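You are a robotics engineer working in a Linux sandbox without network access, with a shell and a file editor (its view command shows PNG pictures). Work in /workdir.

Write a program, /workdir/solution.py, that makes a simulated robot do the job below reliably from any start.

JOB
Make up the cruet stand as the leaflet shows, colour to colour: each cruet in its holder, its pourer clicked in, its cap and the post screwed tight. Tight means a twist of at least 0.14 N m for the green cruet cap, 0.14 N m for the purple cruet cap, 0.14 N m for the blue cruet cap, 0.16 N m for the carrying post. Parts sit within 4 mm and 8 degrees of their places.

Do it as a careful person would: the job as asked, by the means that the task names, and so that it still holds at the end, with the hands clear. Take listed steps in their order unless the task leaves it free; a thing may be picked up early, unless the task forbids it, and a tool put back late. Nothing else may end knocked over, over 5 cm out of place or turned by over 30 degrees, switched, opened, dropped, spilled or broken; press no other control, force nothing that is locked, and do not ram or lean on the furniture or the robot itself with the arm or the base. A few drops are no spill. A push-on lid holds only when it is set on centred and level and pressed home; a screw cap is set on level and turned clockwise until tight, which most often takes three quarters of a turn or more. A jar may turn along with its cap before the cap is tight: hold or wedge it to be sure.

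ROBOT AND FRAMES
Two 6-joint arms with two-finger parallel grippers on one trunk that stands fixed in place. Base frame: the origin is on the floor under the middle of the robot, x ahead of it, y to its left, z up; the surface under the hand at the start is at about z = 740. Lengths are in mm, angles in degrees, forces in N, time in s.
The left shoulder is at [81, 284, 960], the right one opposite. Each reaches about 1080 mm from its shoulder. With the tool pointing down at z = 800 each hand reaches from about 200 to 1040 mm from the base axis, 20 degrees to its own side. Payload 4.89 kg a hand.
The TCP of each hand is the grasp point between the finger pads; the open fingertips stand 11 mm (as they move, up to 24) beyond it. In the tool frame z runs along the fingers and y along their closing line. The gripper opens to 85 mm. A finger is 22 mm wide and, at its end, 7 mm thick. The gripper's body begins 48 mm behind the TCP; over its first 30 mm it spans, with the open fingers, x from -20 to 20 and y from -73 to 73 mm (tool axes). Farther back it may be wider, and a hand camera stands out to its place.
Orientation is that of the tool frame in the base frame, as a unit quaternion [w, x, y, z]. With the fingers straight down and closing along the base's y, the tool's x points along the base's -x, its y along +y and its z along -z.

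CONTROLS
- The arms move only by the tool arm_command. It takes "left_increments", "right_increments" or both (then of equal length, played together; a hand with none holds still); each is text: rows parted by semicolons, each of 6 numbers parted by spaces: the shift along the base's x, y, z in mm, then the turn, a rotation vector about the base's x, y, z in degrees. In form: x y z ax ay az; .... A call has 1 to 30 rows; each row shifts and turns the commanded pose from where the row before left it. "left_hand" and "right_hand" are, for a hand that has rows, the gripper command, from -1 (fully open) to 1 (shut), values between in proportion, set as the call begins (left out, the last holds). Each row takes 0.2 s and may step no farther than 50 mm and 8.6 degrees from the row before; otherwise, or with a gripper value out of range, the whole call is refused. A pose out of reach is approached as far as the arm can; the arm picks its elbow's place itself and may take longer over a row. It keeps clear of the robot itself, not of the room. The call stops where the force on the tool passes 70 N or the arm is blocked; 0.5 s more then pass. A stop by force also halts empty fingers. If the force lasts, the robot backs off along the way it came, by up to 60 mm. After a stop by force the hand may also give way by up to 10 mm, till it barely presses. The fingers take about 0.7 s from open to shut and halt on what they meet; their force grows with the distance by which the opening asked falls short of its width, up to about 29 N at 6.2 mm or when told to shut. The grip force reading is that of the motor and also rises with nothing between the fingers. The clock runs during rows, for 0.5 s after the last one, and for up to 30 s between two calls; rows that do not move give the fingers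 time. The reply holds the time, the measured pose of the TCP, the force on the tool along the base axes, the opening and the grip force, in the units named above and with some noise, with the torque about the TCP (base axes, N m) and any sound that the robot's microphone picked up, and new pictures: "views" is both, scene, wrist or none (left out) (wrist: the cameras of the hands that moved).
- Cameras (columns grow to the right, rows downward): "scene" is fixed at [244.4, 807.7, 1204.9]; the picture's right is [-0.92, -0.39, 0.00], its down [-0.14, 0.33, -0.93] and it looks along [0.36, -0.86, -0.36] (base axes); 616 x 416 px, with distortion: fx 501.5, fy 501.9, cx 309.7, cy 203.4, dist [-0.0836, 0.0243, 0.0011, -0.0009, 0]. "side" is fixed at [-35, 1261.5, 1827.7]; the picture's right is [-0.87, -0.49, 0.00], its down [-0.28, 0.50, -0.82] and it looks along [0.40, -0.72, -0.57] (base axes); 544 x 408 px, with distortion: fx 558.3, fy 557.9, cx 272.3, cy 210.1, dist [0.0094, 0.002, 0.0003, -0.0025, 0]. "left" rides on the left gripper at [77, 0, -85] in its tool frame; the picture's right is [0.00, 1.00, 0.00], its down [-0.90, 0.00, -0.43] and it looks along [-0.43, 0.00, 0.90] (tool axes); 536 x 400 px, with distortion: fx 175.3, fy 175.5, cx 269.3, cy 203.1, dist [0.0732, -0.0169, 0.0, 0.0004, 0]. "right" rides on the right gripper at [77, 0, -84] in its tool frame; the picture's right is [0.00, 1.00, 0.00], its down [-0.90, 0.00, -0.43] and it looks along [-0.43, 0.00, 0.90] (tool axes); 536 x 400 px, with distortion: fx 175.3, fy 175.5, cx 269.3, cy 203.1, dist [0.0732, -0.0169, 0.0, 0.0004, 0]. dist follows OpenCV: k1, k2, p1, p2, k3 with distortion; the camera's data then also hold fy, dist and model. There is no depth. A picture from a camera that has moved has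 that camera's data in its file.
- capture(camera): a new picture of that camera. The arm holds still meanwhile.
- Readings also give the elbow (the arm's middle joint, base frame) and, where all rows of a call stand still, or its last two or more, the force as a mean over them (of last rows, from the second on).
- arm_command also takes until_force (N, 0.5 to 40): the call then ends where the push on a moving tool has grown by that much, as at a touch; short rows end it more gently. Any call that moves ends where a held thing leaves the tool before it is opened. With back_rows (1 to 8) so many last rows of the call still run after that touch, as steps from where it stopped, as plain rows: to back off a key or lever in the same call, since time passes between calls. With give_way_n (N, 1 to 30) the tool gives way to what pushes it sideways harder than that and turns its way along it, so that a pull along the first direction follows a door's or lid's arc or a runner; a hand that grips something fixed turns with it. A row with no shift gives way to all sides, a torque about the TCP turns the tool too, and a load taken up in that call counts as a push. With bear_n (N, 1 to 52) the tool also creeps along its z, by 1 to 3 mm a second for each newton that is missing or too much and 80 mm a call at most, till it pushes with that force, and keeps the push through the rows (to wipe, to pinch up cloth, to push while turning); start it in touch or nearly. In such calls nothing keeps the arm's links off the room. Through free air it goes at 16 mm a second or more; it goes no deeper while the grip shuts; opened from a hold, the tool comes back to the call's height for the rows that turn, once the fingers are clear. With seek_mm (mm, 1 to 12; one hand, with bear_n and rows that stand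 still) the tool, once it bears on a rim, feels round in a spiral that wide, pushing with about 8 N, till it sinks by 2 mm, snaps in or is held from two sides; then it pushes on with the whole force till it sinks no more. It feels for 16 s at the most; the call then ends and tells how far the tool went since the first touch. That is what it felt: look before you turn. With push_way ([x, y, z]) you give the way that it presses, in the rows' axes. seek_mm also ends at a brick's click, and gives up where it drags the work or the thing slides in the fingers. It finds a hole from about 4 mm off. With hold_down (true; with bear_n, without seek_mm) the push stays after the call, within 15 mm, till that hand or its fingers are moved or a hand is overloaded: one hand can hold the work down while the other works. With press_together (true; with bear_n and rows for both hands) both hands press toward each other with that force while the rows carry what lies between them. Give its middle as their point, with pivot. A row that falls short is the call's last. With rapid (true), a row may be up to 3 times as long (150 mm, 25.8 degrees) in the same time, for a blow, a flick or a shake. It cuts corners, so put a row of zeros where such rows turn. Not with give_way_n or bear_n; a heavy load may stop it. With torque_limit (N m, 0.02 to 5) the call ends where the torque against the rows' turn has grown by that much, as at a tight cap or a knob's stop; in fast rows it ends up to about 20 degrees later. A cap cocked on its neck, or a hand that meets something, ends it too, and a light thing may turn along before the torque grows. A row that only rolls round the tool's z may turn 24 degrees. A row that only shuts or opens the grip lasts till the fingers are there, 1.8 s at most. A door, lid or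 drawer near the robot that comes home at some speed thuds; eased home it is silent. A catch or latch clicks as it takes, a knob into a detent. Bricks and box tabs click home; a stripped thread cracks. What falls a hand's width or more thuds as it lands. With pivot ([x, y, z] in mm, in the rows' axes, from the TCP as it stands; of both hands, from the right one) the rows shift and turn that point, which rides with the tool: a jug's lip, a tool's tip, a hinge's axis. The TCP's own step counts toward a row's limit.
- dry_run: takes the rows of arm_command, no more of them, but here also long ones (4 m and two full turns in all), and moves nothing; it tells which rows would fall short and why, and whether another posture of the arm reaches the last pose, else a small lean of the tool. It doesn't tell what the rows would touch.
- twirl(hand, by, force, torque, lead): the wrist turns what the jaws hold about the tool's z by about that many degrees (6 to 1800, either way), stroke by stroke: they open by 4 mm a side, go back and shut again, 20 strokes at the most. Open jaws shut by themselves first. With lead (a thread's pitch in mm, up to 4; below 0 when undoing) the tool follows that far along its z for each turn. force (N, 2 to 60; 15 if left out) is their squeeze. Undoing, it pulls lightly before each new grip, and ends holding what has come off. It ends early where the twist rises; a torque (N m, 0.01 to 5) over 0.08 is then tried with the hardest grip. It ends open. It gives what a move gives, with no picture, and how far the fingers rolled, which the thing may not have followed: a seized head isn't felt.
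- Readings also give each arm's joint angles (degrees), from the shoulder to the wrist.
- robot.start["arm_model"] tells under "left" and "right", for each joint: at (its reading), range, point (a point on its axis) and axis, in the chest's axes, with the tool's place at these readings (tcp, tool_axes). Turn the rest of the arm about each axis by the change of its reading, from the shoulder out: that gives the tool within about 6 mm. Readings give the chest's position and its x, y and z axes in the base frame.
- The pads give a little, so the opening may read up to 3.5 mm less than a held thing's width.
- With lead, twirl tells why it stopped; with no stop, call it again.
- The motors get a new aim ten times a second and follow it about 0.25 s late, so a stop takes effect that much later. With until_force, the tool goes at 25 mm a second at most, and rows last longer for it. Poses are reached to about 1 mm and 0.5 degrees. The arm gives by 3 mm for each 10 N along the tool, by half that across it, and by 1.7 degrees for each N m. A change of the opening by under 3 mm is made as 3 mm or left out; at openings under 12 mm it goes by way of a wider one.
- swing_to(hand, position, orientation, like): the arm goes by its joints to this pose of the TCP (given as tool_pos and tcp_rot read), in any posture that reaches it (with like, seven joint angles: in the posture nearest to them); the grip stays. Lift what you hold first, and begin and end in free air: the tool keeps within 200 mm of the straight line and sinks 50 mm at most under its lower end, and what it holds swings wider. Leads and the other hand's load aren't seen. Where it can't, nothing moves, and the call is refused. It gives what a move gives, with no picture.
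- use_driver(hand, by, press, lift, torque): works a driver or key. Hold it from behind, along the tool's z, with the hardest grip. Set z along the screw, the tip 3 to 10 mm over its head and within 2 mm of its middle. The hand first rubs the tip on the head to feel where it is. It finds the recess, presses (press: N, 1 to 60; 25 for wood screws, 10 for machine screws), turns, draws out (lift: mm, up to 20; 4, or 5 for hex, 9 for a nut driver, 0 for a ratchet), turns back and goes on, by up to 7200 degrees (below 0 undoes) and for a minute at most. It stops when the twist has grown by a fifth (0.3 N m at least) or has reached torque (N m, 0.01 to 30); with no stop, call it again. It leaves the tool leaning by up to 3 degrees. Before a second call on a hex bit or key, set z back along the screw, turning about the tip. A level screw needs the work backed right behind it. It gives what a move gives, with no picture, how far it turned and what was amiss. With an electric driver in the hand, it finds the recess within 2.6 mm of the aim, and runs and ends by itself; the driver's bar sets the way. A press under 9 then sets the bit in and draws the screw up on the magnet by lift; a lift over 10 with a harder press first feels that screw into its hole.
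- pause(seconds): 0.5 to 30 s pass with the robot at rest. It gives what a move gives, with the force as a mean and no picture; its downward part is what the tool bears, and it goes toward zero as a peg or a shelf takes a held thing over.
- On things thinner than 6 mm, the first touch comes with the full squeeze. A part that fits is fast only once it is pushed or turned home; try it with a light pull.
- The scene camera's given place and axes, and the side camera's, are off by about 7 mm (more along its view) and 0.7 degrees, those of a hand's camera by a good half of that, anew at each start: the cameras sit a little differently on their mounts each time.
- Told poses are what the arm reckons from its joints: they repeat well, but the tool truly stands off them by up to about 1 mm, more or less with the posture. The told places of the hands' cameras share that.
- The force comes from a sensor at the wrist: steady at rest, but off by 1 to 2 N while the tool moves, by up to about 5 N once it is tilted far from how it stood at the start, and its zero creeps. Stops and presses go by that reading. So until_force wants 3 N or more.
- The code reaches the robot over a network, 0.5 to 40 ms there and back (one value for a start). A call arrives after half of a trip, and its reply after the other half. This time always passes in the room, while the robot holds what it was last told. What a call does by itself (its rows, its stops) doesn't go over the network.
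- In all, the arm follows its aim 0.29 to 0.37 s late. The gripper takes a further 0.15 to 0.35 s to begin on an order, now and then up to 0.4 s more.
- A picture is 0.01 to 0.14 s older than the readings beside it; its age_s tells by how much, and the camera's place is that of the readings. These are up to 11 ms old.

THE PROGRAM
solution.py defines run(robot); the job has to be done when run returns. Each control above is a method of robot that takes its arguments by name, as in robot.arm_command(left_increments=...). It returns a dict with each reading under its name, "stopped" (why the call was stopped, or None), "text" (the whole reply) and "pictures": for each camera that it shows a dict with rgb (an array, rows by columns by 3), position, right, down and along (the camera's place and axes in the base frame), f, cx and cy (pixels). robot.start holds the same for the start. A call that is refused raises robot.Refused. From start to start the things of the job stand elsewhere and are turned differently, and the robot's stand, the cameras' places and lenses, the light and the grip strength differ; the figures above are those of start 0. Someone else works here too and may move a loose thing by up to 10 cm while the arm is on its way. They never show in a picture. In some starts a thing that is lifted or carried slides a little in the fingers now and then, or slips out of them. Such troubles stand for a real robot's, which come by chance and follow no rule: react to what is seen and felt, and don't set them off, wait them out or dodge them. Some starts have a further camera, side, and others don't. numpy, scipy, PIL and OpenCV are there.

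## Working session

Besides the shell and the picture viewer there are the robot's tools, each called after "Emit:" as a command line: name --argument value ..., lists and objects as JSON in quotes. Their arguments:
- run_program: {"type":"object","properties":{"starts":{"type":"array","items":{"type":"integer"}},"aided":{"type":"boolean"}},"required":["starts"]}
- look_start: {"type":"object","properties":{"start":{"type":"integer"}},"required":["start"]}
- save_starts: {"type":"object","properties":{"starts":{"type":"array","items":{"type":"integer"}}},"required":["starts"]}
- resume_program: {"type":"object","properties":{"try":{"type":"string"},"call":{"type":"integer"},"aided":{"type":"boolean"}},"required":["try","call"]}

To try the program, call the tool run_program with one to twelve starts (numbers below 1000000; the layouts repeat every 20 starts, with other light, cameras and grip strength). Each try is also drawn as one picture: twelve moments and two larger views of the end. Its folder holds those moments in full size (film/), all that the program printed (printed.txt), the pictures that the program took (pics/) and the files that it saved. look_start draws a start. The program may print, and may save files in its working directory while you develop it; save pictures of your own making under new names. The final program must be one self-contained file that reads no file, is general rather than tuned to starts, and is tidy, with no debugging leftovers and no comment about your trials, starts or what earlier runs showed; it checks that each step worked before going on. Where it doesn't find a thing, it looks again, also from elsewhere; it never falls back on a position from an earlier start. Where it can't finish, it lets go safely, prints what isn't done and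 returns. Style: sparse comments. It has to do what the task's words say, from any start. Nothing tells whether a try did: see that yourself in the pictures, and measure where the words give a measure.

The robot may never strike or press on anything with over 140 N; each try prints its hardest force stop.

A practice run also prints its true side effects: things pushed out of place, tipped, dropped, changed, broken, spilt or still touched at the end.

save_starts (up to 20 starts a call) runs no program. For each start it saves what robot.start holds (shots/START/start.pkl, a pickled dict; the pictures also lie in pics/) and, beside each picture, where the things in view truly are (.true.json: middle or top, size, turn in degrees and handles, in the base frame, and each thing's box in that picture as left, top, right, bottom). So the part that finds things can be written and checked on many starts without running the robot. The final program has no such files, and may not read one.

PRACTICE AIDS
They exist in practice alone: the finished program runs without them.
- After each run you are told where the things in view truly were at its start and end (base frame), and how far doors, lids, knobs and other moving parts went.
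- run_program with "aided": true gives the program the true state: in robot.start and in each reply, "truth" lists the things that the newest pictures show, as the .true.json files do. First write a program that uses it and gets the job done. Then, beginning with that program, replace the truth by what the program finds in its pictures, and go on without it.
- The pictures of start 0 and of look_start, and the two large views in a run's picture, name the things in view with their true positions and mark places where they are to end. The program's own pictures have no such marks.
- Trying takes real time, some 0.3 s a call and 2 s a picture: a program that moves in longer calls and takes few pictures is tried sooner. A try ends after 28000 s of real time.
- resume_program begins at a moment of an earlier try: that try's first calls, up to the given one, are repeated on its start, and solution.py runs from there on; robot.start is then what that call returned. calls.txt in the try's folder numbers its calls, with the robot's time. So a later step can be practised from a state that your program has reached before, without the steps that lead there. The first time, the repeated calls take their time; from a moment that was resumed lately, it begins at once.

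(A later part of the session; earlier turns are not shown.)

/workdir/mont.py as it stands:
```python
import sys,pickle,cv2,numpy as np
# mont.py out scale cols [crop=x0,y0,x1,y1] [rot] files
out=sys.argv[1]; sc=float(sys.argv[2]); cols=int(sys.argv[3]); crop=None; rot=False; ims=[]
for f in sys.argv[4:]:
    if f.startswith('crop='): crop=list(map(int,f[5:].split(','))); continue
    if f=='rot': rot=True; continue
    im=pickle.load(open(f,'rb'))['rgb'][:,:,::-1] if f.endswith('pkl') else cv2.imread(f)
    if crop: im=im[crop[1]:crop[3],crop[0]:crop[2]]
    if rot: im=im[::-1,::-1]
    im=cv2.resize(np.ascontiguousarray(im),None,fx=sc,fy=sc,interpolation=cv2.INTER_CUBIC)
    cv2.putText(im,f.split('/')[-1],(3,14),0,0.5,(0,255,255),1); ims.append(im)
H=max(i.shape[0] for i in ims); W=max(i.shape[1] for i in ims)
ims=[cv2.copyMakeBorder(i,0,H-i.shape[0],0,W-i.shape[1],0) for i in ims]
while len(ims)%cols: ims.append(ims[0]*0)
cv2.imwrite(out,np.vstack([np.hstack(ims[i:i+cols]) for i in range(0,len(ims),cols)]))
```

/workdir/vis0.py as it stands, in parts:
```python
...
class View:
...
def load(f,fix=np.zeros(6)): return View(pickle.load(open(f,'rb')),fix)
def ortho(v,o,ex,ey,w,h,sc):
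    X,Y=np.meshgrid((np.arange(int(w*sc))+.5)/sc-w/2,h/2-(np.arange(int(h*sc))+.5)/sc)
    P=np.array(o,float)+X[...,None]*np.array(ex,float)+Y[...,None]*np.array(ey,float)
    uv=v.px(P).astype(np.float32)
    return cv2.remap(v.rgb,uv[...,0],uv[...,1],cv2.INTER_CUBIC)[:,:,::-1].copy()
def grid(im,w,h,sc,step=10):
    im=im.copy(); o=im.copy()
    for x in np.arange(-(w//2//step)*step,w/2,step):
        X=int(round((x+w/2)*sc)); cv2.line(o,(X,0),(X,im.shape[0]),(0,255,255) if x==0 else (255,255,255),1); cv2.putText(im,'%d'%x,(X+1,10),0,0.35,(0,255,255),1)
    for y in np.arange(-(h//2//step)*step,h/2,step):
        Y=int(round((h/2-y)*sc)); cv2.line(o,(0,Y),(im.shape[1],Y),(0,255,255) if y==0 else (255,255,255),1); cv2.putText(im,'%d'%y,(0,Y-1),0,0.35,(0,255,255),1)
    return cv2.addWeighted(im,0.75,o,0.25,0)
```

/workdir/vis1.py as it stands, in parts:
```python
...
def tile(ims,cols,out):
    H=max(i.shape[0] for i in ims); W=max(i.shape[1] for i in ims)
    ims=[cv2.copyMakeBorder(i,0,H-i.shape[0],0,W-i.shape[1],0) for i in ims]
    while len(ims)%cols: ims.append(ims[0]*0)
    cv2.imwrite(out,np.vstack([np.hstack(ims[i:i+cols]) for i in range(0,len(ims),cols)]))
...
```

```bash
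cd /workdir; cat > lib1.py <<'E'
import numpy as np, cv2, pickle
from scipy.spatial.transform import Rotation as Rot
DOWN=Rot.from_quat([0,1,0,0]); Z=np.zeros(6)
def ori(yaw=0,tilt=0): return Rot.from_euler('ZY',[yaw,-tilt],degrees=True)*DOWN
def tip(w): return 24.3-57+np.sqrt(57**2-(w/2-5.4)**2)
def wrap(a,p=360): return (a+p/2)%p-p/2
def unit(a): return np.array([np.cos(np.radians(a)),np.sin(np.radians(a)),0])
TRUTH={}
class Arm:
    def __init__(s,robot,h):
        s.r=robot; s.h=h; s.note(robot.start); s.sync()
    def note(s,rep):
        s.last=rep
        for t in rep.get('truth',[]) or []: TRUTH[t['name']]=t
        if s.h+'_tool_pos' in rep:
            s.st=rep; s.p=np.array(rep[s.h+'_tool_pos']); w,x,y,z=rep[s.h+'_tcp_rot']; s.R=Rot.from_quat([x,y,z,w])
        return rep
    def sync(s): s.ap,s.aR=s.p,s.R
    def text(s,rows): return {s.h+'_increments':';'.join(' '.join('%.3f'%v for v in r) for r in rows)}
    def play(s,rows,w=None,**k):
        a=s.text(rows)
        if w is not None: a[s.h+'_hand']=float(np.clip(1-2*w/85,-1,1))
        rep=s.note(s.r.arm_command(**a,**k))
        for r in rows: s.ap=s.ap+r[:3]; s.aR=Rot.from_rotvec(r[3:],degrees=True)*s.aR
        if rep['stopped']: s.sync()
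        return rep
    def plan(s,p,yaw,tilt,step=40):
        y0,t0,_=(s.aR*DOWN.inv()).as_euler('ZYX',degrees=True); t0=-t0
        p=np.array(p,float); n=int(max(1,np.ceil(np.linalg.norm(p-s.ap)/step),np.ceil(np.hypot(yaw-y0,tilt-t0)/7.5)))
        rows=[];R=s.aR
        for i in range(1,n+1):
            Q=ori(y0+(yaw-y0)*i/n,t0+(tilt-t0)*i/n); rows.append(np.r_[(p-s.ap)/n,(Q*R.inv()).as_rotvec(degrees=True)]); R=Q
        return rows
    def go(s,p,yaw=0,tilt=0,w=None,step=40,**k):
        for t in range(3):
            rows=s.plan(p,yaw,tilt,step)
            for i in range(0,len(rows),30):
                rep=s.play(rows[i:i+30],w,**k)
                if rep['stopped']: s.brief('STOP'); return rep
            e=np.linalg.norm(s.p-p)
            if e<1.6: return rep
            print('  off by',(s.p-p).round(1)); s.sync()
    def grip(s,w): return s.play([Z],w)
    def snap(s,name=None,cam=None):
        cam=cam or s.h; rep=s.note(s.r.capture(camera=cam)); d=dict(rep['pictures'][cam])
        if name:
            d['truth']=rep.get('truth'); d['hand']=(s.p,s.R.as_matrix(),s.st[s.h+'_gripper_width']); pickle.dump(d,open(name+'.pkl','wb'))
    def brief(s,tag=''):
        keys=('time_s','chest','joint angles','elbow','allow a turn','tcp_rot'); o='left' if s.h=='right' else 'right'
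        print(tag,'|',' | '.join(l.replace(s.h+'_','')[:110] for l in s.last['text'].split('\n') if not any(k in l for k in keys) and not l.startswith(o)),'yaw %.0f'%(s.R*DOWN.inv()).as_euler('ZYX',degrees=True)[0])
    def yaw(s): return (s.R*DOWN.inv()).as_euler('ZYX',degrees=True)[0]
def holder(c):
    s=TRUTH['cruet stand']; a=s['yaw']+90+{'blue':0,'green':120,'purple':240}[c]
    return (np.array(s['centre'])+58*unit(a))[:2],a
def tr(n): t=TRUTH[n]; return t['centre'],t['yaw'],t['tilt']
E
cat > e5.py <<'E'
def cruets(L):
    for c,n in(('green','light soy cruet'),('blue','vinegar cruet'),('purple','dark soy cruet')):
        p=np.array(TRUTH[n]['centre'][:2]); yaw=wrap(TRUTH[n]['yaw'],90)
        L.go([*p,980],yaw,w=66); L.go([*p,822],yaw); L.grip(0); L.go([*p,960],yaw)
        q,a=holder(c); yaw=wrap(a,90)
        L.go([*q,960],yaw); L.go([*q,860],yaw)
        L.play([np.r_[0,0,-4,0,0,0]]*9,until_force=5); L.grip(60); L.go([*q,960],yaw)
def upright(A):
    c,yaw,_=tr('blue pourer'); a=-unit(yaw); t=40
    f=np.array(c,float)-a*1.25; f[2]=TRUTH['blue pourer']['foot_top_z'][0]+11.3
    y=wrap(yaw); R=ori(y,t); print('lying',c,yaw,R.as_matrix().round(2))
    if abs(y)>100: y=wrap(y+180); t=-45; R=ori(y,t)
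    p=f-R.apply([0,0,24-5.2]); zt=R.apply([0,0,1])
    A.go([*(p-zt*60)[:2],900],y,0,w=38); A.go(p-zt*60,y,t); A.snap('lie0'); A.go(p-zt*5,y,t,step=20); A.snap('lie1')
    A.go(p+[0,0,-3],y,t,step=2,until_force=3); A.brief('touch'); print('planned',p)
    A.go(A.p+[0,0,1.5],y,t); A.grip(0); A.brief('gripped'); held=A.R.inv().apply(f-A.p); print('held',held)
    A.go(A.p+[0,0,50],y,t); A.snap('lie2')
    t2=t-90 if t>0 else t+90
    spot=np.array([470,-200,740+13.25]); A.go([*spot[:2],850],y,0)
    y=0 if t2>0 else 90
    p=spot-ori(y,t2).apply(held); A.go(p+[0,0,40],y,t2); A.snap('lie3'); A.snap('lie3s','scene')
    A.go(p+[0,0,5],y,t2); A.go(p+[0,0,-4],y,t2,step=2,until_force=3); A.brief('set'); print('planned',p)
    A.grip(40); A.snap('lie4'); A.go(A.p-A.R.apply([0,0,40]),y,t2); A.go([*spot[:2],860]); A.snap('lie5'); print(tr('blue pourer'))
def pourer(A,c):
    p=np.array(TRUTH[c+' pourer']['centre']); z=TRUTH[c+' pourer']['foot_top_z'][0]
    A.go([*p[:2],940],w=45); A.go([*p[:2],z+34]); A.grip(0); A.go([*p[:2],940])
    q,a=holder(c); A.go([*q,940]); A.go([*q,906])
    A.play([Z]*2,bear_n=9,seek_mm=5); A.brief('seek'); q=A.p[:2]
    A.grip(40); A.brief('open'); A.go([*q,925]); A.snap('rest_'+c); print(tr(c+' pourer'))
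    A.grip(14 if c!='purple' else 0)
    A.go([*q,895],step=3,until_force=4); A.brief('touch')
    for i in range(10):
        A.play([np.r_[0,0,-1.5,0,0,0]]); A.brief('push')
        if 'snap' in A.last['text'] or A.st['right_force'][2]>48: break
    A.go([*q,940]); A.brief('up'); A.snap('clicked_'+c); print(tr(c+' pourer'),A.last.keys())
def screw(A,lead,force):
    for i in range(5):
        A.note(A.r.twirl(hand=A.h,by=360,force=force,torque=0.22,lead=lead)); A.sync(); A.brief('twirl'); A.snap(); print([(n,tr(n)) for n in NAMES])
        if 'torque asked' in A.last['text']: break
    print(A.last['text'],A.last.keys())
    A.grip(0); A.play([Z]*3); A.brief('regrip')
    for i in range(8):
        A.play([np.r_[0,0,0,0,0,-2.],Z,Z]); A.brief('turn')
        if A.st[A.h+'_moment'][2]>0.25: break
    A.grip(55); A.snap(); print([(n,tr(n)) for n in NAMES])
def cap(A,c):
    global NAMES; NAMES=[c+' cruet cap','cruet stand',{'green':'light soy cruet','blue':'vinegar cruet','purple':'dark soy cruet'}[c]]
    p=np.array(TRUTH[c+' cruet cap']['centre'][:2])
    A.go([*p,960],w=52); A.go([*p,784]); A.grip(0); A.go([*p,960]); q,a=holder(c)
    A.go([*q,960]); A.go([*q,933]); A.go([*q,885],step=3,until_force=4); A.brief('down'); A.snap('capon_'+c); print(tr(NAMES[0]))
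    screw(A,3,15)
    A.go([*q,960],A.yaw())
def post(A):
    global NAMES; NAMES=['carrying post','cruet stand']
    p=np.array(TRUTH['carrying post']['centre'][:2]); q=np.array(TRUTH['cruet stand']['centre'][:2])
    A.go([*p,1020],w=60); A.snap('post0'); A.go([*p,926]); A.snap('post1'); A.grip(0); A.brief('gripped'); A.go([*p,1090]); A.snap('post2'); A.go([*q,1090]); A.go([*q,963]); A.snap('post3')
    A.play([Z]*2,bear_n=8,seek_mm=5); A.brief('seek'); A.snap('post4'); print(tr(NAMES[0]))
    screw(A,1.5,15)
    A.go([*q,1050],A.yaw())
def run(robot):
    L,R=Arm(robot,'left'),Arm(robot,'right')
    R.go([500,-400,1050]); cruets(L); L.go([450,400,1050]); print('cruets done',R.last.get('time_s'))
    print(robot.dry_run(**R.text(R.plan([900,-300,760],170,60)[:30])))
    upright(R)
    for c in('blue','green','purple'): pourer(R,c)
    for c in('blue','green','purple'): cap(R,c)
    R.go([500,-400,1050]); post(L); L.go([450,400,1050])
E
cat lib1.py e5.py > solution.py
```

```text
(no output)
```

Emit:
run_program --starts '[0]' --aided true

```text
start 0: the program ran to its end; ended at 780 s after 233 calls; force stops 0; side effects: none; picture: runs/007_start0/film.png
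truly, at the start (base frame, mm): cruet stand middle [647.0, 73.0, 758.0], turned -96.0 degrees; light soy cruet middle [569.0, 269.0, 800.0], turned -81.0 degrees; dark soy cruet middle [553.0, 368.0, 800.0], turned -81.0 degrees; vinegar cruet middle [668.0, 286.0, 800.0], turned -81.0 degrees; green pourer middle [555.0, -97.0, 758.0], turned 90.0 degrees; green cruet cap middle [650.0, -165.0, 764.0], turned 90.0 degrees; purple pourer middle [555.0, -165.0, 758.0], turned 90.0 degrees; purple cruet cap middle [650.0, -233.0, 764.0], turned 90.0 degrees; blue pourer middle [559.0, -314.0, 751.0], turned 126.0 degrees; blue cruet cap middle [650.0, -97.0, 764.0], turned 90.0 degrees; carrying post middle [655.0, 390.0, 839.0], turned 99.0 degrees; cream tray middle [610.0, 327.0, 752.0], turned -81.0 degrees; orange tray middle [605.0, -165.0, 747.0], turned -90.0 degrees
truly, at the end (base frame, mm): cruet stand middle [647.0, 73.0, 758.0], turned -96.0 degrees; light soy cruet middle [624.0, 126.0, 812.0], turned -69.0 degrees; dark soy cruet middle [613.0, 26.0, 812.0], turned -129.0 degrees; vinegar cruet middle [705.0, 67.0, 812.0], turned -99.0 degrees; green pourer middle [624.0, 126.0, 875.0], turned 77.0 degrees; green cruet cap middle [624.0, 126.0, 874.0], turned 87.0 degrees; purple pourer middle [613.0, 26.0, 875.0], turned 68.0 degrees; purple cruet cap middle [613.0, 26.0, 874.0], turned 87.0 degrees; blue pourer middle [705.0, 67.0, 876.0], turned -178.0 degrees; blue cruet cap middle [705.0, 67.0, 874.0], turned 87.0 degrees; carrying post middle [647.0, 73.0, 851.0], turned 104.0 degrees; cream tray middle [610.0, 327.0, 752.0], turned -81.0 degrees; orange tray middle [605.0, -165.0, 747.0], turned -90.0 degrees
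2 (left hand): it sank and bears again, or is held from two sides; the commanded pose is now th yaw -1
([647.0, 73.0, 856.0], 100.0, 0)
twirl | tool_pos: [647.7, 72.9, 943.5] | force: [0.1, -0.2, 0.1] | mean force: [0.21, -0.13, 0.02] | moment: [0.02, 0.01, 0.01] | gripper_width: 47.5 | grip_force: 0.1 | stops so far: 1 | fingers rolled: 360.0 | strokes: 4 yaw -1
[('carrying post', ([647.0, 73.0, 855.0], 99.0, 0)), ('cruet stand', ([647.0, 73.0, 758.0], -96.0, 0))]
twirl | tool_pos: [647.4, 72.6, 942.3] | force: [0.3, -0.4, -0.2] | mean force: [0.46, -0.48, -0.14] | moment: [0.05, 0.05, 0.01] | gripper_width: 47.5 | grip_force: 0.0 | stops so far: 1 | fingers rolled: 360.0 | strokes: 4 yaw -1
[('carrying post', ([647.0, 73.0, 854.0], 100.0, 0)), ('cruet stand', ([647.0, 73.0, 758.0], -96.0, 0))]
twirl | tool_pos: [647.0, 72.6, 941.8] | force: [0.6, -0.3, -0.1] | mean force: [0.5, -0.27, -0.08] | moment: [0.04, 0.08, 0.01] | gripper_width: 47.2 | grip_force: 0.1 | stops so far: 1 | fingers rolled: 360.0 | strokes: 4 yaw -1
[('carrying post', ([647.0, 73.0, 852.0], 101.0, 0)), ('cruet stand', ([647.0, 73.0, 758.0], -96.0, 0))]
twirl | tool_pos: [647.1, 72.8, 941.0] | force: [-0.1, -0.3, 0.3] | mean force: [0.19, -0.24, -0.14] | moment: [0.02, -0.01, 0.01] | gripper_width: 47.2 | grip_force: 0.1 | stops so far: 1 | fingers rolled: 350.0 | strokes: 5 | stopped: the twist at the wrist rose to the torque asked for yaw 5
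[('carrying post', ([647.0, 73.0, 851.0], 108.0, 0)), ('cruet stand', ([647.0, 73.0, 758.0], -96.0, 0))]
twirl | tool_pos: [646.9, 72.9, 941.2] | force: [0.6, -0.3, -0.1] | mean force: [0.31, -0.24, 0.03] | moment: [0.03, 0.09, 0.01] | gripper_width: 47.2 | grip_force: 0.1 | stops so far: 1 | fingers rolled: 0.0 | strokes: 2 | stopped: the twist at the wrist rose to the torque asked for yaw 3
[('carrying post', ([647.0, 73.0, 851.0], 105.0, 0)), ('cruet stand', ([647.0, 73.0, 758.0], -96.0, 0))]
taken dict_keys(['stopped', 'text', 'taken', 'truth', 'pictures'])
regrip | tool_pos: [646.9, 72.9, 941.3] | force: [0.4, -0.3, 0.0] | mean force: [0.41, -0.19, 0.22] | moment: [0.05, 0.04, 0.01] | gripper_width: 31.2 | grip_force: 28.9 | stops so far: 1 yaw 3
turn | tool_pos: [646.9, 72.9, 941.3] | force: [0.2, -0.5, -0.2] | mean force: [0.34, -0.42, -0.21] | moment: [0.02, -0.02, 0.29] | gripper_width: 31.2 | grip_force: 28.7 | stops so far: 1 yaw 1
[('carrying post', ([647.0, 73.0, 851.0], 104.0, 0)), ('cruet stand', ([647.0, 73.0, 758.0], -96.0, 0))]
```

```bash
cd /workdir; sed -e 's/| moment: \[[^,]*,[^,]*,/| mz/; s/| force: \[[^]]*\] | mean force/| mf/; s/| stops so far: [0-9]*//; s/tool_pos: //; s/gripper_width/w/; s/grip_force/gf/; s/the commanded pose.*yaw/ yaw/' runs/007_start0/printed.txt | grep -v "^\[('" | cut -c1-250 | head -120
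```

```text
cruets done 2.2
{'stopped': None, 'text': 'right hand would fall short: row 21, 22, 23, 24, 25 (row 21: joint 3 at its end (1 is at the shoulder); short by 17.0 mm and 6.0 degrees; no clear posture reaches the last pose from here)', 'right hand would fall short': 'r
lying [559.0, -314.0, 751.0] 126.0 [[ 0.45 -0.81 -0.38]
 [-0.62 -0.59  0.52]
 [-0.64  0.   -0.77]]
STOP | [590.4, -355.8, 812.8] | force: [-2.2, 0.1, -2.3] | mz -0.1] | w: 38.0 | gf: 0.1 | the right forearm leant on something, up to 45 N  | stopped in row 6 (right hand): the arm was blocked;  yaw -54
STOP | [567.2, -325.5, 763.9] | force: [-3.3, 1.1, -1.7] | mz -0.1] | w: 38.0 | gf: 0.7  | stopped in row 4 (right hand): the force on the tool changed by as much as was asked;  yaw -54
touch | [567.2, -325.5, 763.9] | force: [-3.3, 1.1, -1.7] | mz -0.1] | w: 38.0 | gf: 0.7  | stopped in row 4 (right hand): the force on the tool changed by as much as was asked;  yaw -54
planned [ 566.07905486 -323.74348313  764.59360749]
gripped | [567.1, -325.6, 765.0] | mf: [-2.69, 0.94, -2.03] | mz -0.09] | w: 22.8 | gf: 29.0  yaw -54
held [ 1.06505918  0.19772619 20.58186574]
STOP | [456.0, -200.2, 768.4] | force: [1.7, 2.8, 3.1] | mz -0.27] | w: 22.8 | gf: 28.4  | stopped in row 5 (right hand): the force on the tool changed by as much as was asked;  yaw -0
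set | [456.0, -200.2, 768.4] | force: [1.7, 2.8, 3.1] | mz -0.27] | w: 22.8 | gf: 28.4  | stopped in row 5 (right hand): the force on the tool changed by as much as was asked;  yaw -0
planned [ 456.19953373 -200.19772619  768.55668741]
([470.0, -200.0, 755.0], 180.0, 0)
seek | [700.7, 66.6, 895.5] | mf: [-0.76, 0.23, 7.46] | mz 0.02] | w: 22.8 | gf: 29.1 | the right tool went since the first touch: [-4.5, -0.9, 0.6]  yaw 0
open | [700.8, 66.7, 895.8] | mf: [-0.22, 0.58, -0.33] | mz 0.02] | w: 40.8 | gf: 0.0  yaw 0
  off by [ -5.9  -1.3 -15. ]
([704.0, 67.0, 876.0], -176.0, 0)
STOP | [701.0, 66.7, 903.4] | force: [-0.2, 0.5, 0.9] | mz 0.03] | w: 13.5 | gf: 0.1  | stopped in row 9 (right hand): the force on the tool changed by as much as was asked;  yaw 0
touch | [701.0, 66.7, 903.4] | force: [-0.2, 0.5, 0.9] | mz 0.03] | w: 13.5 | gf: 0.1  | stopped in row 9 (right hand): the force on the tool changed by as much as was asked;  yaw 0
push | [701.1, 66.9, 903.4] | force: [-0.5, 0.5, 3.6] | mz 0.03] | w: 13.5 | gf: 0.0  yaw 0
push | [701.3, 67.0, 903.3] | force: [-0.4, 0.1, 5.3] | mz 0.03] | w: 13.5 | gf: 0.0  yaw 0
push | [701.5, 67.1, 903.3] | force: [-0.8, 0.1, 7.1] | mz 0.02] | w: 13.5 | gf: 0.0  yaw 0
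push | [701.6, 67.1, 903.2] | force: [-1.6, -0.8, 10.7] | mz 0.02] | w: 13.5 | gf: 0.2  yaw 0
push | [701.4, 67.0, 903.2] | force: [-0.6, -0.3, 12.2] | mz 0.03] | w: 13.5 | gf: 0.2  yaw 0
push | [701.6, 67.1, 903.1] | force: [-1.2, -0.3, 15.7] | mz 0.02] | w: 13.5 | gf: 0.1  yaw 0
push | [701.5, 67.0, 903.0] | force: [-1.2, -0.3, 17.3] | mz 0.03] | w: 13.5 | gf: 0.1  yaw 0
push | [701.6, 67.1, 902.9] | force: [-1.8, -0.6, 20.6] | mz 0.03] | w: 14.0 | gf: 0.7  yaw 0
push | [701.6, 67.2, 902.9] | force: [-2.2, -0.7, 22.8] | mz 0.02] | w: 14.0 | gf: 0.7  yaw 0
push | [701.6, 67.2, 902.8] | force: [-2.3, -1.1, 24.6] | mz 0.02] | w: 14.0 | gf: 1.0  yaw 0
up | [700.7, 66.9, 939.6] | force: [0.0, 0.6, -0.9] | mz 0.02] | w: 13.5 | gf: 0.0  yaw 0
([705.0, 67.0, 876.0], -176.0, 0) dict_keys(['stopped', 'text', 'taken', 'truth', 'pictures'])
seek | [622.0, 130.6, 896.3] | mf: [-0.5, 0.32, 7.49] | mz 0.04] | w: 22.8 | gf: 28.8 | the right tool went since the first touch: [-1.6, 4.6, 0.9]  yaw 0
open | [621.9, 130.4, 896.5] | mf: [-0.58, 0.14, 0.23] | mz 0.02] | w: 40.8 | gf: 0.0  yaw 0
  off by [ -1.8   5.7 -13.7]
([624.0, 126.0, 876.0], 79.0, 0)
STOP | [622.8, 130.0, 903.9] | force: [0.0, -0.3, 1.0] | mz 0.03] | w: 13.5 | gf: 0.1  | stopped in row 9 (right hand): the force on the tool changed by as much as was asked;  yaw 0
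touch | [622.8, 130.0, 903.9] | force: [0.0, -0.3, 1.0] | mz 0.03] | w: 13.5 | gf: 0.1  | stopped in row 9 (right hand): the force on the tool changed by as much as was asked;  yaw 0
push | [623.0, 129.7, 903.7] | force: [0.2, -0.5, 3.1] | mz 0.03] | w: 14.0 | gf: 0.7  yaw 0
push | [623.0, 130.1, 903.6] | force: [0.5, -0.5, 5.0] | mz 0.02] | w: 14.0 | gf: 1.2  yaw 0
push | [623.0, 130.0, 903.4] | force: [-0.5, -1.6, 7.6] | mz 0.02] | w: 14.0 | gf: 0.7  yaw 0
push | [622.7, 130.1, 903.5] | force: [0.2, -1.8, 11.2] | mz 0.01] | w: 14.0 | gf: 1.0  yaw 0
push | [623.0, 130.3, 903.4] | force: [-1.1, -2.8, 12.7] | mz 0.01] | w: 14.0 | gf: 1.5  yaw -0
push | [623.4, 129.3, 902.9] | force: [-0.5, -2.8, 14.3] | mz 0.03] | w: 14.0 | gf: 1.4  yaw 0
push | [623.3, 129.7, 902.9] | force: [-0.4, -4.2, 18.6] | mz 0.03] | w: 14.0 | gf: 1.6  yaw 0
push | [623.6, 129.3, 902.7] | force: [-0.4, -4.6, 20.4] | mz 0.03] | w: 14.5 | gf: 2.1  yaw 0
push | [623.6, 129.6, 902.7] | force: [-0.6, -5.3, 22.4] | mz 0.03] | w: 14.5 | gf: 2.5  yaw 0
push | [623.5, 129.1, 901.7] | force: [-1.8, -6.2, 26.6] | mz 0.04] | w: 14.5 | gf: 2.0 | heard: snap  yaw 0
up | [621.4, 130.8, 939.3] | force: [0.2, 0.3, -0.8] | mz 0.02] | w: 13.5 | gf: 0.0  yaw 0
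([624.0, 127.0, 875.0], 80.0, 0) dict_keys(['stopped', 'text', 'taken', 'truth', 'pictures'])
  off by [-1.1 -1.3 -0.2]
seek | [608.7, 28.5, 896.1] | mf: [-0.81, 0.37, 7.44] | mz 0.01] | w: 22.8 | gf: 28.3 | the right tool went since the first touch: [-4.4, 1.7, 0.7]  yaw 0
open | [608.9, 28.6, 896.2] | mf: [-0.15, 0.61, 0.01] | mz 0.01] | w: 40.8 | gf: 0.0  yaw 0
  off by [ -6.3   1.8 -13.5]
([613.0, 26.0, 876.0], 71.0, 0)
STOP | [609.4, 29.1, 914.0] | force: [-1.4, 1.1, 0.5] | mz 0.04] | w: 0.0 | gf: 19.3  | stopped in row 6 (right hand): the force on the tool changed by as much as was asked;  yaw 0
touch | [609.4, 29.1, 914.0] | force: [-1.4, 1.1, 0.5] | mz 0.04] | w: 0.0 | gf: 19.3  | stopped in row 6 (right hand): the force on the tool changed by as much as was asked;  yaw 0
push | [609.4, 29.1, 913.9] | force: [-1.6, 0.8, 3.9] | mz 0.03] | w: 0.0 | gf: 19.3  yaw 0
push | [609.5, 29.2, 913.9] | force: [-2.0, 0.6, 5.8] | mz 0.02] | w: 0.0 | gf: 19.9  yaw 0
push | [609.6, 29.3, 913.8] | force: [-2.4, 0.2, 8.2] | mz 0.02] | w: 0.0 | gf: 19.5  yaw -0
push | [609.4, 29.3, 913.7] | force: [-1.2, 0.4, 11.7] | mz 0.02] | w: 0.0 | gf: 19.1  yaw -0
push | [609.7, 29.5, 913.6] | force: [-2.9, -0.8, 13.8] | mz 0.02] | w: 0.0 | gf: 19.2  yaw -0
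push | [609.6, 29.5, 913.5] | force: [-2.4, -0.7, 17.7] | mz 0.0] | w: 0.0 | gf: 19.4  yaw -0
push | [609.4, 29.6, 913.4] | force: [-2.6, -0.3, 19.7] | mz 0.02] | w: 0.0 | gf: 19.3  yaw -0
push | [609.5, 29.7, 913.3] | force: [-2.5, -0.5, 21.3] | mz 0.02] | w: 0.0 | gf: 19.6  yaw -0
push | [609.5, 29.4, 912.3] | force: [-3.8, -1.8, 24.0] | mz 0.03] | w: 0.0 | gf: 19.7 | heard: snap  yaw -0
up | [608.2, 28.6, 939.0] | force: [0.1, 0.5, -0.9] | mz 0.02] | w: 0.0 | gf: 19.8  yaw -0
([613.0, 26.0, 875.0], 71.0, 0) dict_keys(['stopped', 'text', 'taken', 'truth', 'pictures'])
STOP | [704.1, 66.9, 899.8] | force: [-1.1, 0.6, 0.5] | mz 0.04] | w: 34.0 | gf: 28.5  | stopped in row 13 (right hand): the force on the tool changed by as much as was asked;  yaw -0
down | [704.1, 66.9, 899.8] | force: [-1.1, 0.6, 0.5] | mz 0.04] | w: 34.0 | gf: 28.5  | stopped in row 13 (right hand): the force on the tool changed by as much as was asked;  yaw -0
([705.0, 67.0, 880.0], 90.0, 0)
twirl | [704.5, 66.4, 896.7] | mf: [-0.53, 0.82, -0.13] | mz 0.02] | w: 50.8 | gf: 0.0  | fingers rolled: 360.0 | strokes: 4 yaw -0
twirl | [705.4, 67.1, 894.3] | mf: [-1.49, 0.87, 0.41] | mz 0.03] | w: 50.8 | gf: 0.1  | fingers rolled: 318.0 | strokes: 5 | stopped: the twist at the wrist rose to the torque asked for yaw -1
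twirl | [705.6, 67.2, 894.5] | mf: [-0.84, 0.85, 0.04] | mz 0.03] | w: 51.2 | gf: 0.0  | fingers rolled: 7.0 | strokes: 2 | stopped: the twist at the wrist rose to the torque asked for yaw -13
twirl | [705.6, 67.2, 894.7] | mf: [-0.57, 0.51, 0.16] | mz 0.02] | w: 49.5 | gf: 0.1  | fingers rolled: 1.0 | strokes: 2 | stopped: the twist at the wrist rose to the torque asked for yaw -23
twirl | [705.5, 66.8, 895.1] | mf: [0.1, 0.11, -0.84] | mz 0.03] | w: 50.8 | gf: 0.1  | fingers rolled: 6.0 | strokes: 2 | stopped: the twist at the wrist rose to the torque asked for yaw -34
taken dict_keys(['stopped', 'text', 'taken', 'truth', 'pictures'])
regrip | [705.5, 66.8, 895.2] | mf: [0.15, 0.07, -0.62] | mz 0.03] | w: 33.5 | gf: 28.7  yaw -34
turn | [705.5, 66.8, 895.2] | mf: [0.12, 0.44, -0.74] | mz 0.04] | w: 33.5 | gf: 29.0  yaw -36
turn | [705.2, 66.8, 895.2] | mf: [-1.46, 0.72, -0.54] | mz 0.2] | w: 33.5 | gf: 28.7  yaw -38
turn | [705.2, 66.8, 895.2] | mf: [-1.0, 0.41, -0.62] | mz 0.36] | w: 33.5 | gf: 28.4  yaw -39
STOP | [623.4, 126.1, 899.7] | force: [-1.0, 0.8, 0.2] | mz 0.03] | w: 34.0 | gf: 28.8  | stopped in row 13 (right hand): the force on the tool changed by as much as was asked;  yaw -0
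down | [623.4, 126.1, 899.7] | force: [-1.0, 0.8, 0.2] | mz 0.03] | w: 34.0 | gf: 28.8  | stopped in row 13 (right hand): the force on the tool changed by as much as was asked;  yaw -0
([624.0, 126.0, 880.0], 90.0, 0)
twirl | [624.1, 125.6, 897.0] | mf: [-1.28, 0.48, -0.37] | mz 0.01] | w: 50.8 | gf: 0.2  | fingers rolled: 360.0 | strokes: 4 yaw -0
twirl | [624.4, 125.2, 893.9] | mf: [-0.22, 0.71, -0.58] | mz 0.02] | w: 50.8 | gf: 0.1  | fingers rolled: 318.0 | strokes: 5 | stopped: the twist at the wrist rose to the torque asked for yaw -2
twirl | [624.0, 125.2, 894.2] | mf: [-0.68, 0.91, -1.05] | mz 0.05] | w: 51.2 | gf: 0.0  | fingers rolled: 7.0 | strokes: 2 | stopped: the twist at the wrist rose to the torque asked for yaw -13
twirl | [623.9, 125.7, 894.4] | mf: [-0.81, 0.33, -1.04] | mz 0.03] | w: 49.5 | gf: 0.1  | fingers rolled: 0.0 | strokes: 2 | stopped: the twist at the wrist rose to the torque asked for yaw -22
twirl | [624.0, 126.3, 894.8] | mf: [-1.07, 0.48, -0.26] | mz 0.03] | w: 50.8 | gf: 0.0  | fingers rolled: 7.0 | strokes: 2 | stopped: the twist at the wrist rose to the torque asked for yaw -33
taken dict_keys(['stopped', 'text', 'taken', 'truth', 'pictures'])
regrip | [624.0, 126.3, 894.8] | mf: [-1.06, 0.39, -0.09] | mz 0.03] | w: 34.0 | gf: 28.7  yaw -33
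turn | [624.0, 126.3, 894.8] | mf: [-0.86, 0.37, -1.19] | mz 0.06] | w: 34.0 | gf: 28.4  yaw -35
turn | [624.0, 126.3, 894.8] | mf: [-1.1, 0.42, -1.31] | mz 0.08] | w: 34.0 | gf: 29.0  yaw -37
turn | [623.9, 126.4, 894.8] | mf: [-0.63, -0.01, -0.63] | mz 0.37] | w: 33.5 | gf: 28.9  yaw -39
STOP | [613.6, 25.6, 899.5] | force: [0.2, 0.6, 0.3] | mz 0.02] | w: 34.0 | gf: 28.6  | stopped in row 13 (right hand): the force on the tool changed by as much as was asked;  yaw 0
down | [613.6, 25.6, 899.5] | force: [0.2, 0.6, 0.3] | mz 0.02] | w: 34.0 | gf: 28.6  | stopped in row 13 (right hand): the force on the tool changed by as much as was asked;  yaw 0
([613.0, 25.0, 880.0], 90.0, 0)
twirl | [613.2, 25.5, 897.2] | mf: [-0.98, 0.94, -0.7] | mz 0.03] | w: 51.2 | gf: 0.0  | fingers rolled: 360.0 | strokes: 4 yaw -0
twirl | [613.0, 26.4, 894.3] | mf: [-0.85, 0.7, -0.49] | mz 0.02] | w: 50.8 | gf: 0.1  | fingers rolled: 318.0 | strokes: 5 | stopped: the twist at the wrist rose to the torque asked for yaw -1
twirl | [613.3, 26.3, 894.7] | mf: [-0.69, 0.8, -0.02] | mz 0.02] | w: 51.2 | gf: 0.0  | fingers rolled: 7.0 | strokes: 2 | stopped: the twist at the wrist rose to the torque asked for yaw -14
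twirl | [613.2, 26.1, 894.8] | mf: [-0.89, 0.68, -0.54] | mz 0.01] | w: 50.0 | gf: 0.0  | fingers rolled: 7.0 | strokes: 2 | stopped: the twist at the wrist rose to the torque asked for yaw -26
twirl | [612.7, 26.1, 895.0] | mf: [-0.71, 0.34, -0.73] | mz 0.0] | w: 50.8 | gf: 0.1  | fingers rolled: 7.0 | strokes: 2 | stopped: the twist at the wrist rose to the torque asked for yaw -36
taken dict_keys(['stopped', 'text', 'taken', 'truth', 'pictures'])
regrip | [612.7, 26.1, 895.1] | mf: [-0.77, 0.38, -0.49] | mz 0.01] | w: 33.5 | gf: 29.3  yaw -36
turn | [612.7, 26.2, 895.1] | mf: [-1.21, 0.88, -0.75] | mz 0.06] | w: 33.5 | gf: 28.6  yaw -39
turn | [612.7, 26.3, 895.1] | mf: [-0.37, 1.6, 0.1] | mz 0.34] | w: 33.5 | gf: 28.9  yaw -40
gripped | [655.1, 389.3, 927.2] | mf: [0.4, -0.29, -0.05] | mz 0.02] | w: 31.5 | gf: 29.1  yaw -0
seek | [647.1, 73.1, 944.5] | mf: [-1.01, -0.01, 5.55] | mz 0.0] | w: 31.2 | gf: 28.5 | the left tool went since the first touch: [-0.4, 0.2, 0.0]  | stopped in row 2 (left hand): it sank and bears again, or is held from two sides;  yaw -1
([647.0, 73.0, 856.0], 100.0, 0)
twirl | [647.7, 72.9, 943.5] | mf: [0.21, -0.13, 0.02] | mz 0.01] | w: 47.5 | gf: 0.1  | fingers rolled: 360.0 | strokes: 4 yaw -1
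twirl | [647.4, 72.6, 942.3] | mf: [0.46, -0.48, -0.14] | mz 0.01] | w: 47.5 | gf: 0.0  | fingers rolled: 360.0 | strokes: 4 yaw -1
twirl | [647.0, 72.6, 941.8] | mf: [0.5, -0.27, -0.08] | mz 0.01] | w: 47.2 | gf: 0.1  | fingers rolled: 360.0 | strokes: 4 yaw -1
twirl | [647.1, 72.8, 941.0] | mf: [0.19, -0.24, -0.14] | mz 0.01] | w: 47.2 | gf: 0.1  | fingers rolled: 350.0 | strokes: 5 | stopped: the twist at the wrist rose to the torque asked for yaw 5
twirl | [646.9, 72.9, 941.2] | mf: [0.31, -0.24, 0.03] | mz 0.01] | w: 47.2 | gf: 0.1  | fingers rolled: 0.0 | strokes: 2 | stopped: the twist at the wrist rose to the torque asked for yaw 3
taken dict_keys(['stopped', 'text', 'taken', 'truth', 'pictures'])
regrip | [646.9, 72.9, 941.3] | mf: [0.41, -0.19, 0.22] | mz 0.01] | w: 31.2 | gf: 28.9  yaw 3
turn | [646.9, 72.9, 941.3] | mf: [0.34, -0.42, -0.21] | mz 0.29] | w: 31.2 | gf: 28.7  yaw 1
```

View /workdir/runs/007_start0/film.png

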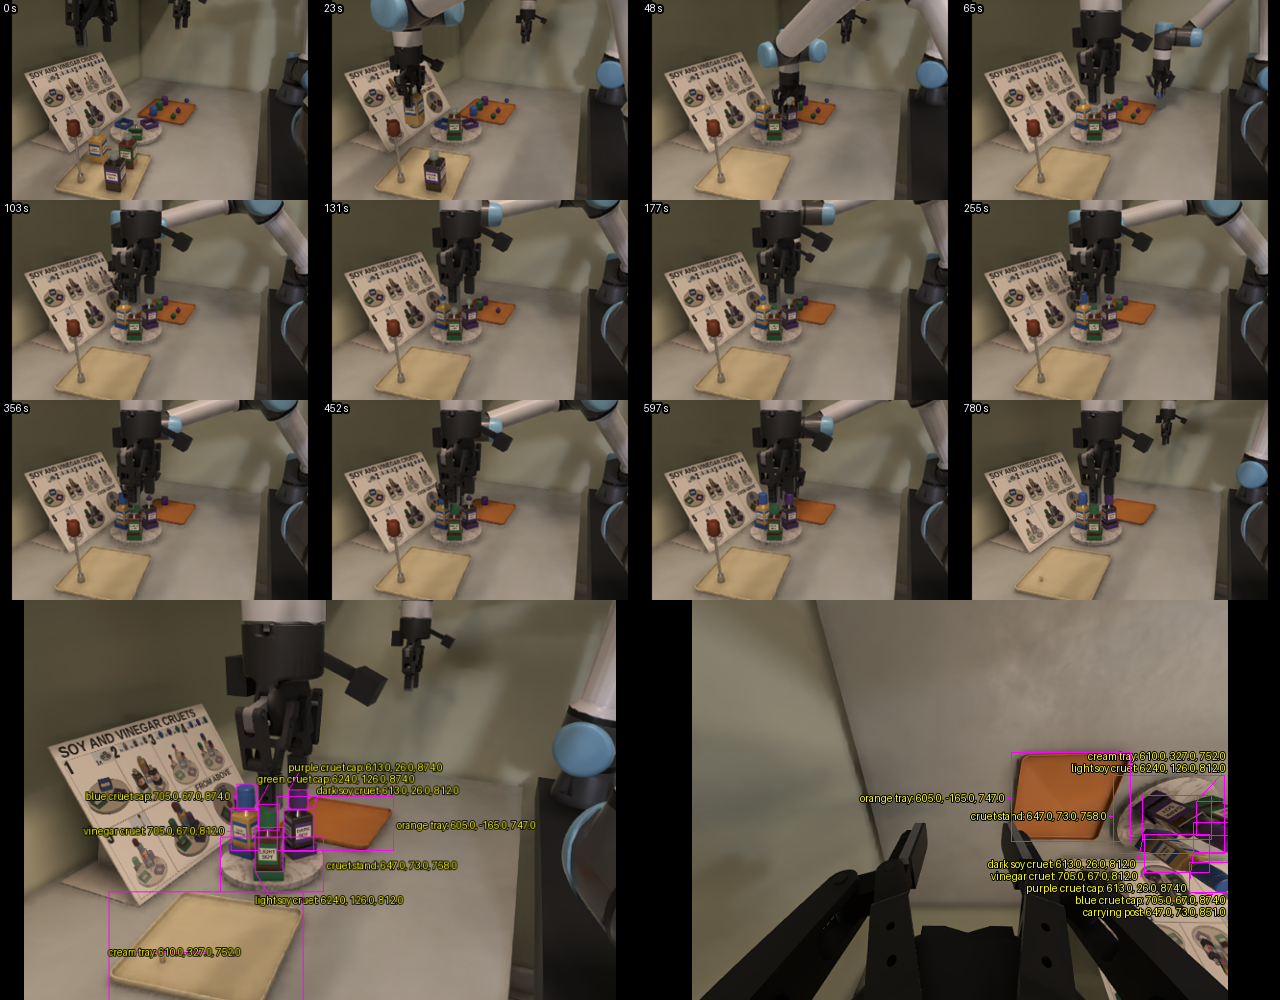

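```bash
cd /workdir; ls -la --time-style=full-iso runs/007_start0/{solution.py,lie0.pkl,post4.pkl,film.png} | cut -c30-; python3 -c "
from vis1 import *
ims=[]
for s in (0,2,7,9,13,14,16,18):
    st=pickle.load(open(f'shots/{s}/start.pkl','rb'))
    v=View(st['pictures']['right'])
    im=grid(np.clip(ortho(v,[600,-400,740],[0,-1,0],[1,0,0],1100,1300,0.42)*1.4,0,255).astype(np.uint8),1100,1300,0.42,100); cv2.putText(im,str(s),(20,40),0,1,(0,0,255),2); ims.append(im)
tile(ims,4,'v/a.png')
"
```

```text
279 1970-01-01 00:00:00.000000000 +0000 runs/007_start0/film.png
703 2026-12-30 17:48:45.009855359 +0000 runs/007_start0/lie0.pkl
824 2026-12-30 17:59:33.529223766 +0000 runs/007_start0/post4.pkl
182 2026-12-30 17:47:56.236982914 +0000 runs/007_start0/solution.py
```

View /workdir/v/a.png

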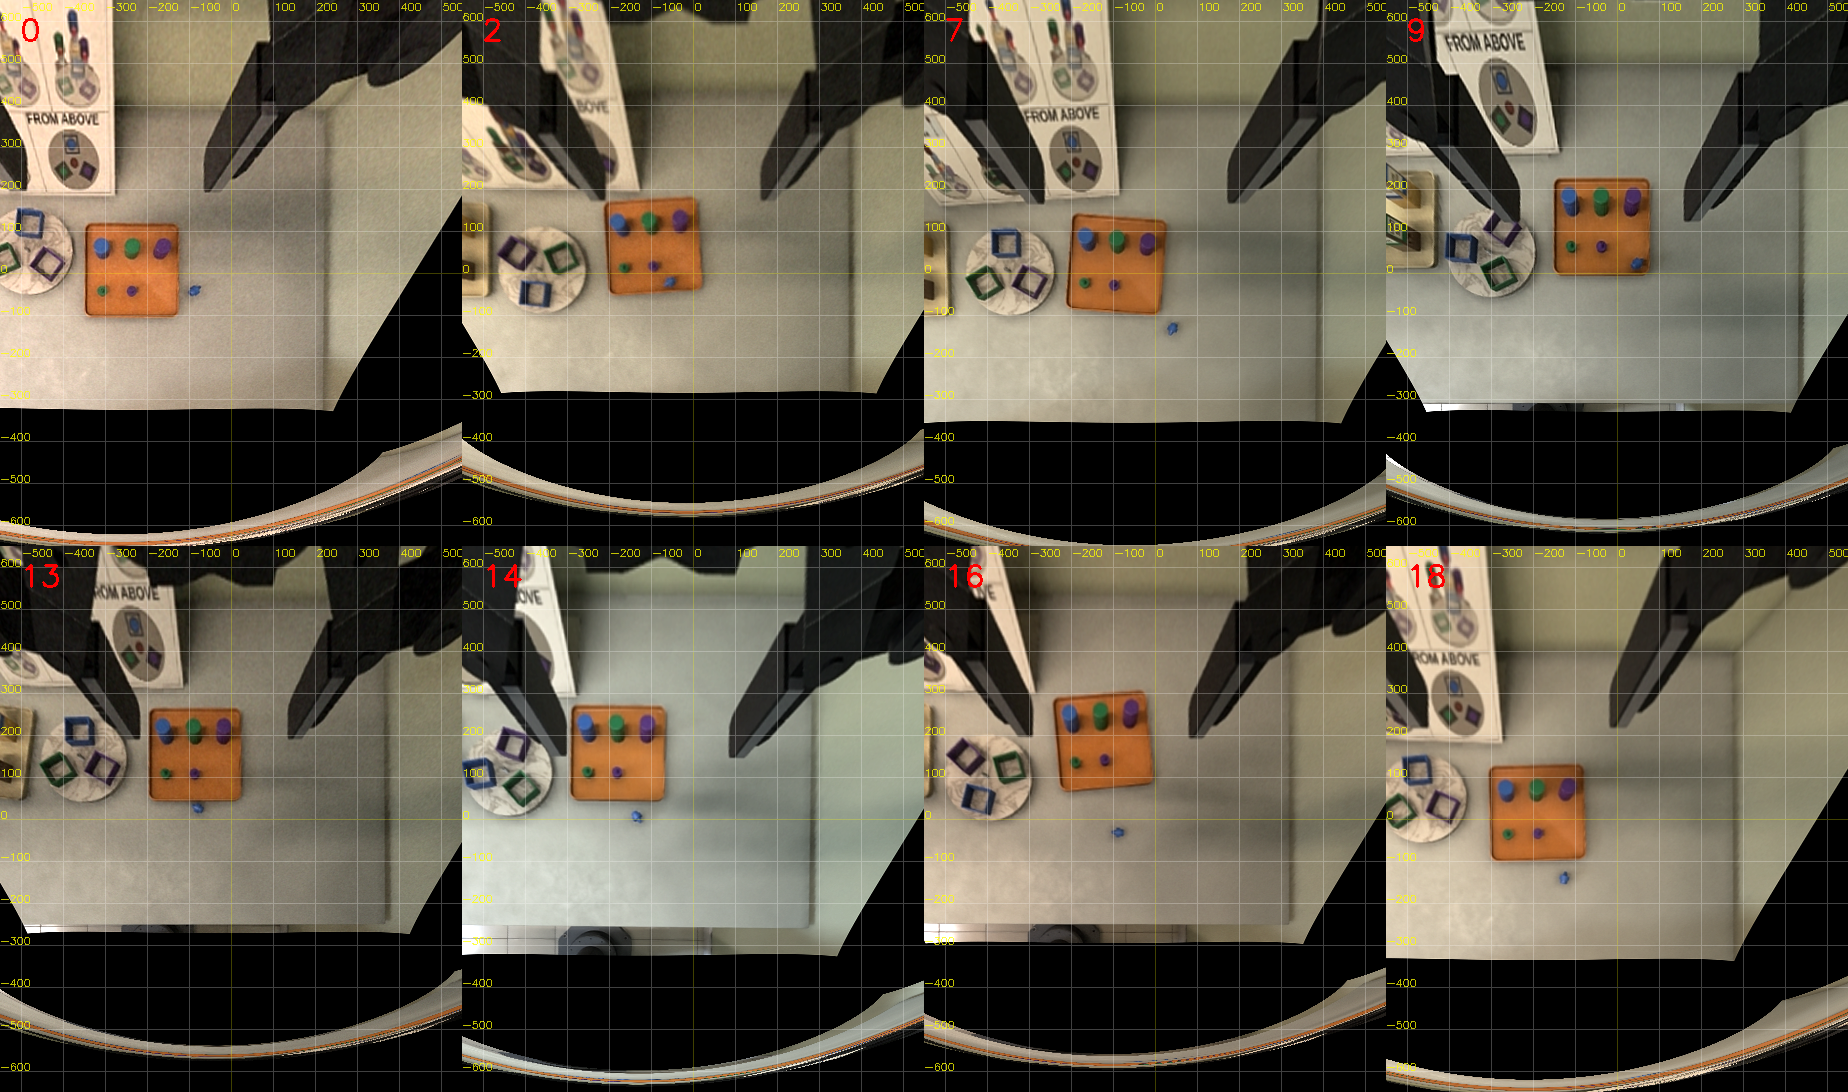

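```bash
cd /workdir; cat > e6.py <<'E'
def state(A,n):
    A.snap(); c,y,t=tr(n); return np.array(c),y,t
def take(A,n,dz,w,hi,yaw=0):
    c0=np.array(tr(n)[0])
    for k in range(3):
        c=np.array(tr(n)[0]); y=wrap(tr(n)[1],90) if 'cruet' in n and 'cap' not in n else 0
        A.go([*c[:2],hi],y,w=w); c1,_,_=state(A,n)
        if np.linalg.norm(c1-c)>3: print('MOVED at hover',n,c,c1,tr(n)); continue
        A.go([*c[:2],c[2]+dz],y); c1,_,_=state(A,n)
        if np.linalg.norm(c1-c)>3: print('MOVED at grasp',n,c,c1,tr(n)); A.go([*c[:2],hi],y); continue
        break
    A.grip(0); off=c-A.p; return y,off
def watch(A,n,off,tag):
    rep=A.last; txt=[l for l in rep['text'].split('\n') if l.startswith(('heard','stopped'))]
    c,y,t=state(A,n); d=c-A.p-off
    if np.linalg.norm(d)>1.8 or t>1 or txt: print('SLIP',n,tag,'t',rep['time_s'],'d',d.round(1),'yaw',y,'tilt',t,'at',c,'w',rep[A.h+'_gripper_width'],txt); A.snap('slip_%s_%s'%(n.replace(' ','_'),tag))
    return np.linalg.norm(d)<25
def carry(A,n,y,off,hi,q,y2,zend):
    p=A.p.copy()
    for tag,pp,yy in(('lift',[*p[:2],p[2]+30],y),('high',[*p[:2],hi],y),('mid',[*(p[:2]+q)/2,hi],y2),('over',[*q,hi],y2),('low',[*q,zend],y2)):
        A.go(pp,yy)
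        if not watch(A,n,off,tag): A.go([*A.p[:2],hi],A.yaw(),w=60); return False
    return True
def run(robot):
    L,R=Arm(robot,'left'),Arm(robot,'right'); T0=dict(TRUTH); print('grip')
    for c,n in(('green','light soy cruet'),('blue','vinegar cruet'),('purple','dark soy cruet')):
        y,off=take(L,n,22,66,980); q,a=holder(c)
        if carry(L,n,y,off,960,q,wrap(a,90),862):
            L.play([np.r_[0,0,-4,0,0,0]]*9,until_force=5); L.grip(60); L.go([*q,960],wrap(a,90))
    L.go([450,300,1050])
    for c in('green','purple'):
        n=c+' pourer'; y,off=take(R,n,20,45,940); q,a=holder(c)
        if carry(R,n,y,off,940,q,0,912):
            R.play([np.r_[0,0,-3,0,0,0]]*7,until_force=4); R.grip(45); R.go([*q,960])
    for c in('green','purple','blue'):
        n=c+' cruet cap'; y,off=take(R,n,20,52,960); q,a=holder(c)
        if carry(R,n,y,off,960,q,0,935):
            R.play([np.r_[0,0,-4,0,0,0]]*10,until_force=4); R.grip(52); R.go([*q,960])
    R.go([500,-250,1050])
    n='carrying post'; y,off=take(L,n,87,60,1020); q=np.array(tr('cruet stand')[0][:2])
    if carry(L,n,y,off,1090,q,0,965):
        L.play([np.r_[0,0,-3,0,0,0]]*9,until_force=4); L.grip(52); L.go([*q,1050])
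    print('stand',T0['cruet stand']['centre'],tr('cruet stand'),'grip',L.st['time_s'])
E
cat lib1.py e6.py > solution.py; python3 mont.py v/a.png 2 4 crop=150,60,390,300 rot runs/007_start0/{post0,post1,post2,post3,lie2,lie4,rest_blue,capon_blue}.pkl
```

```text
(no output)
```

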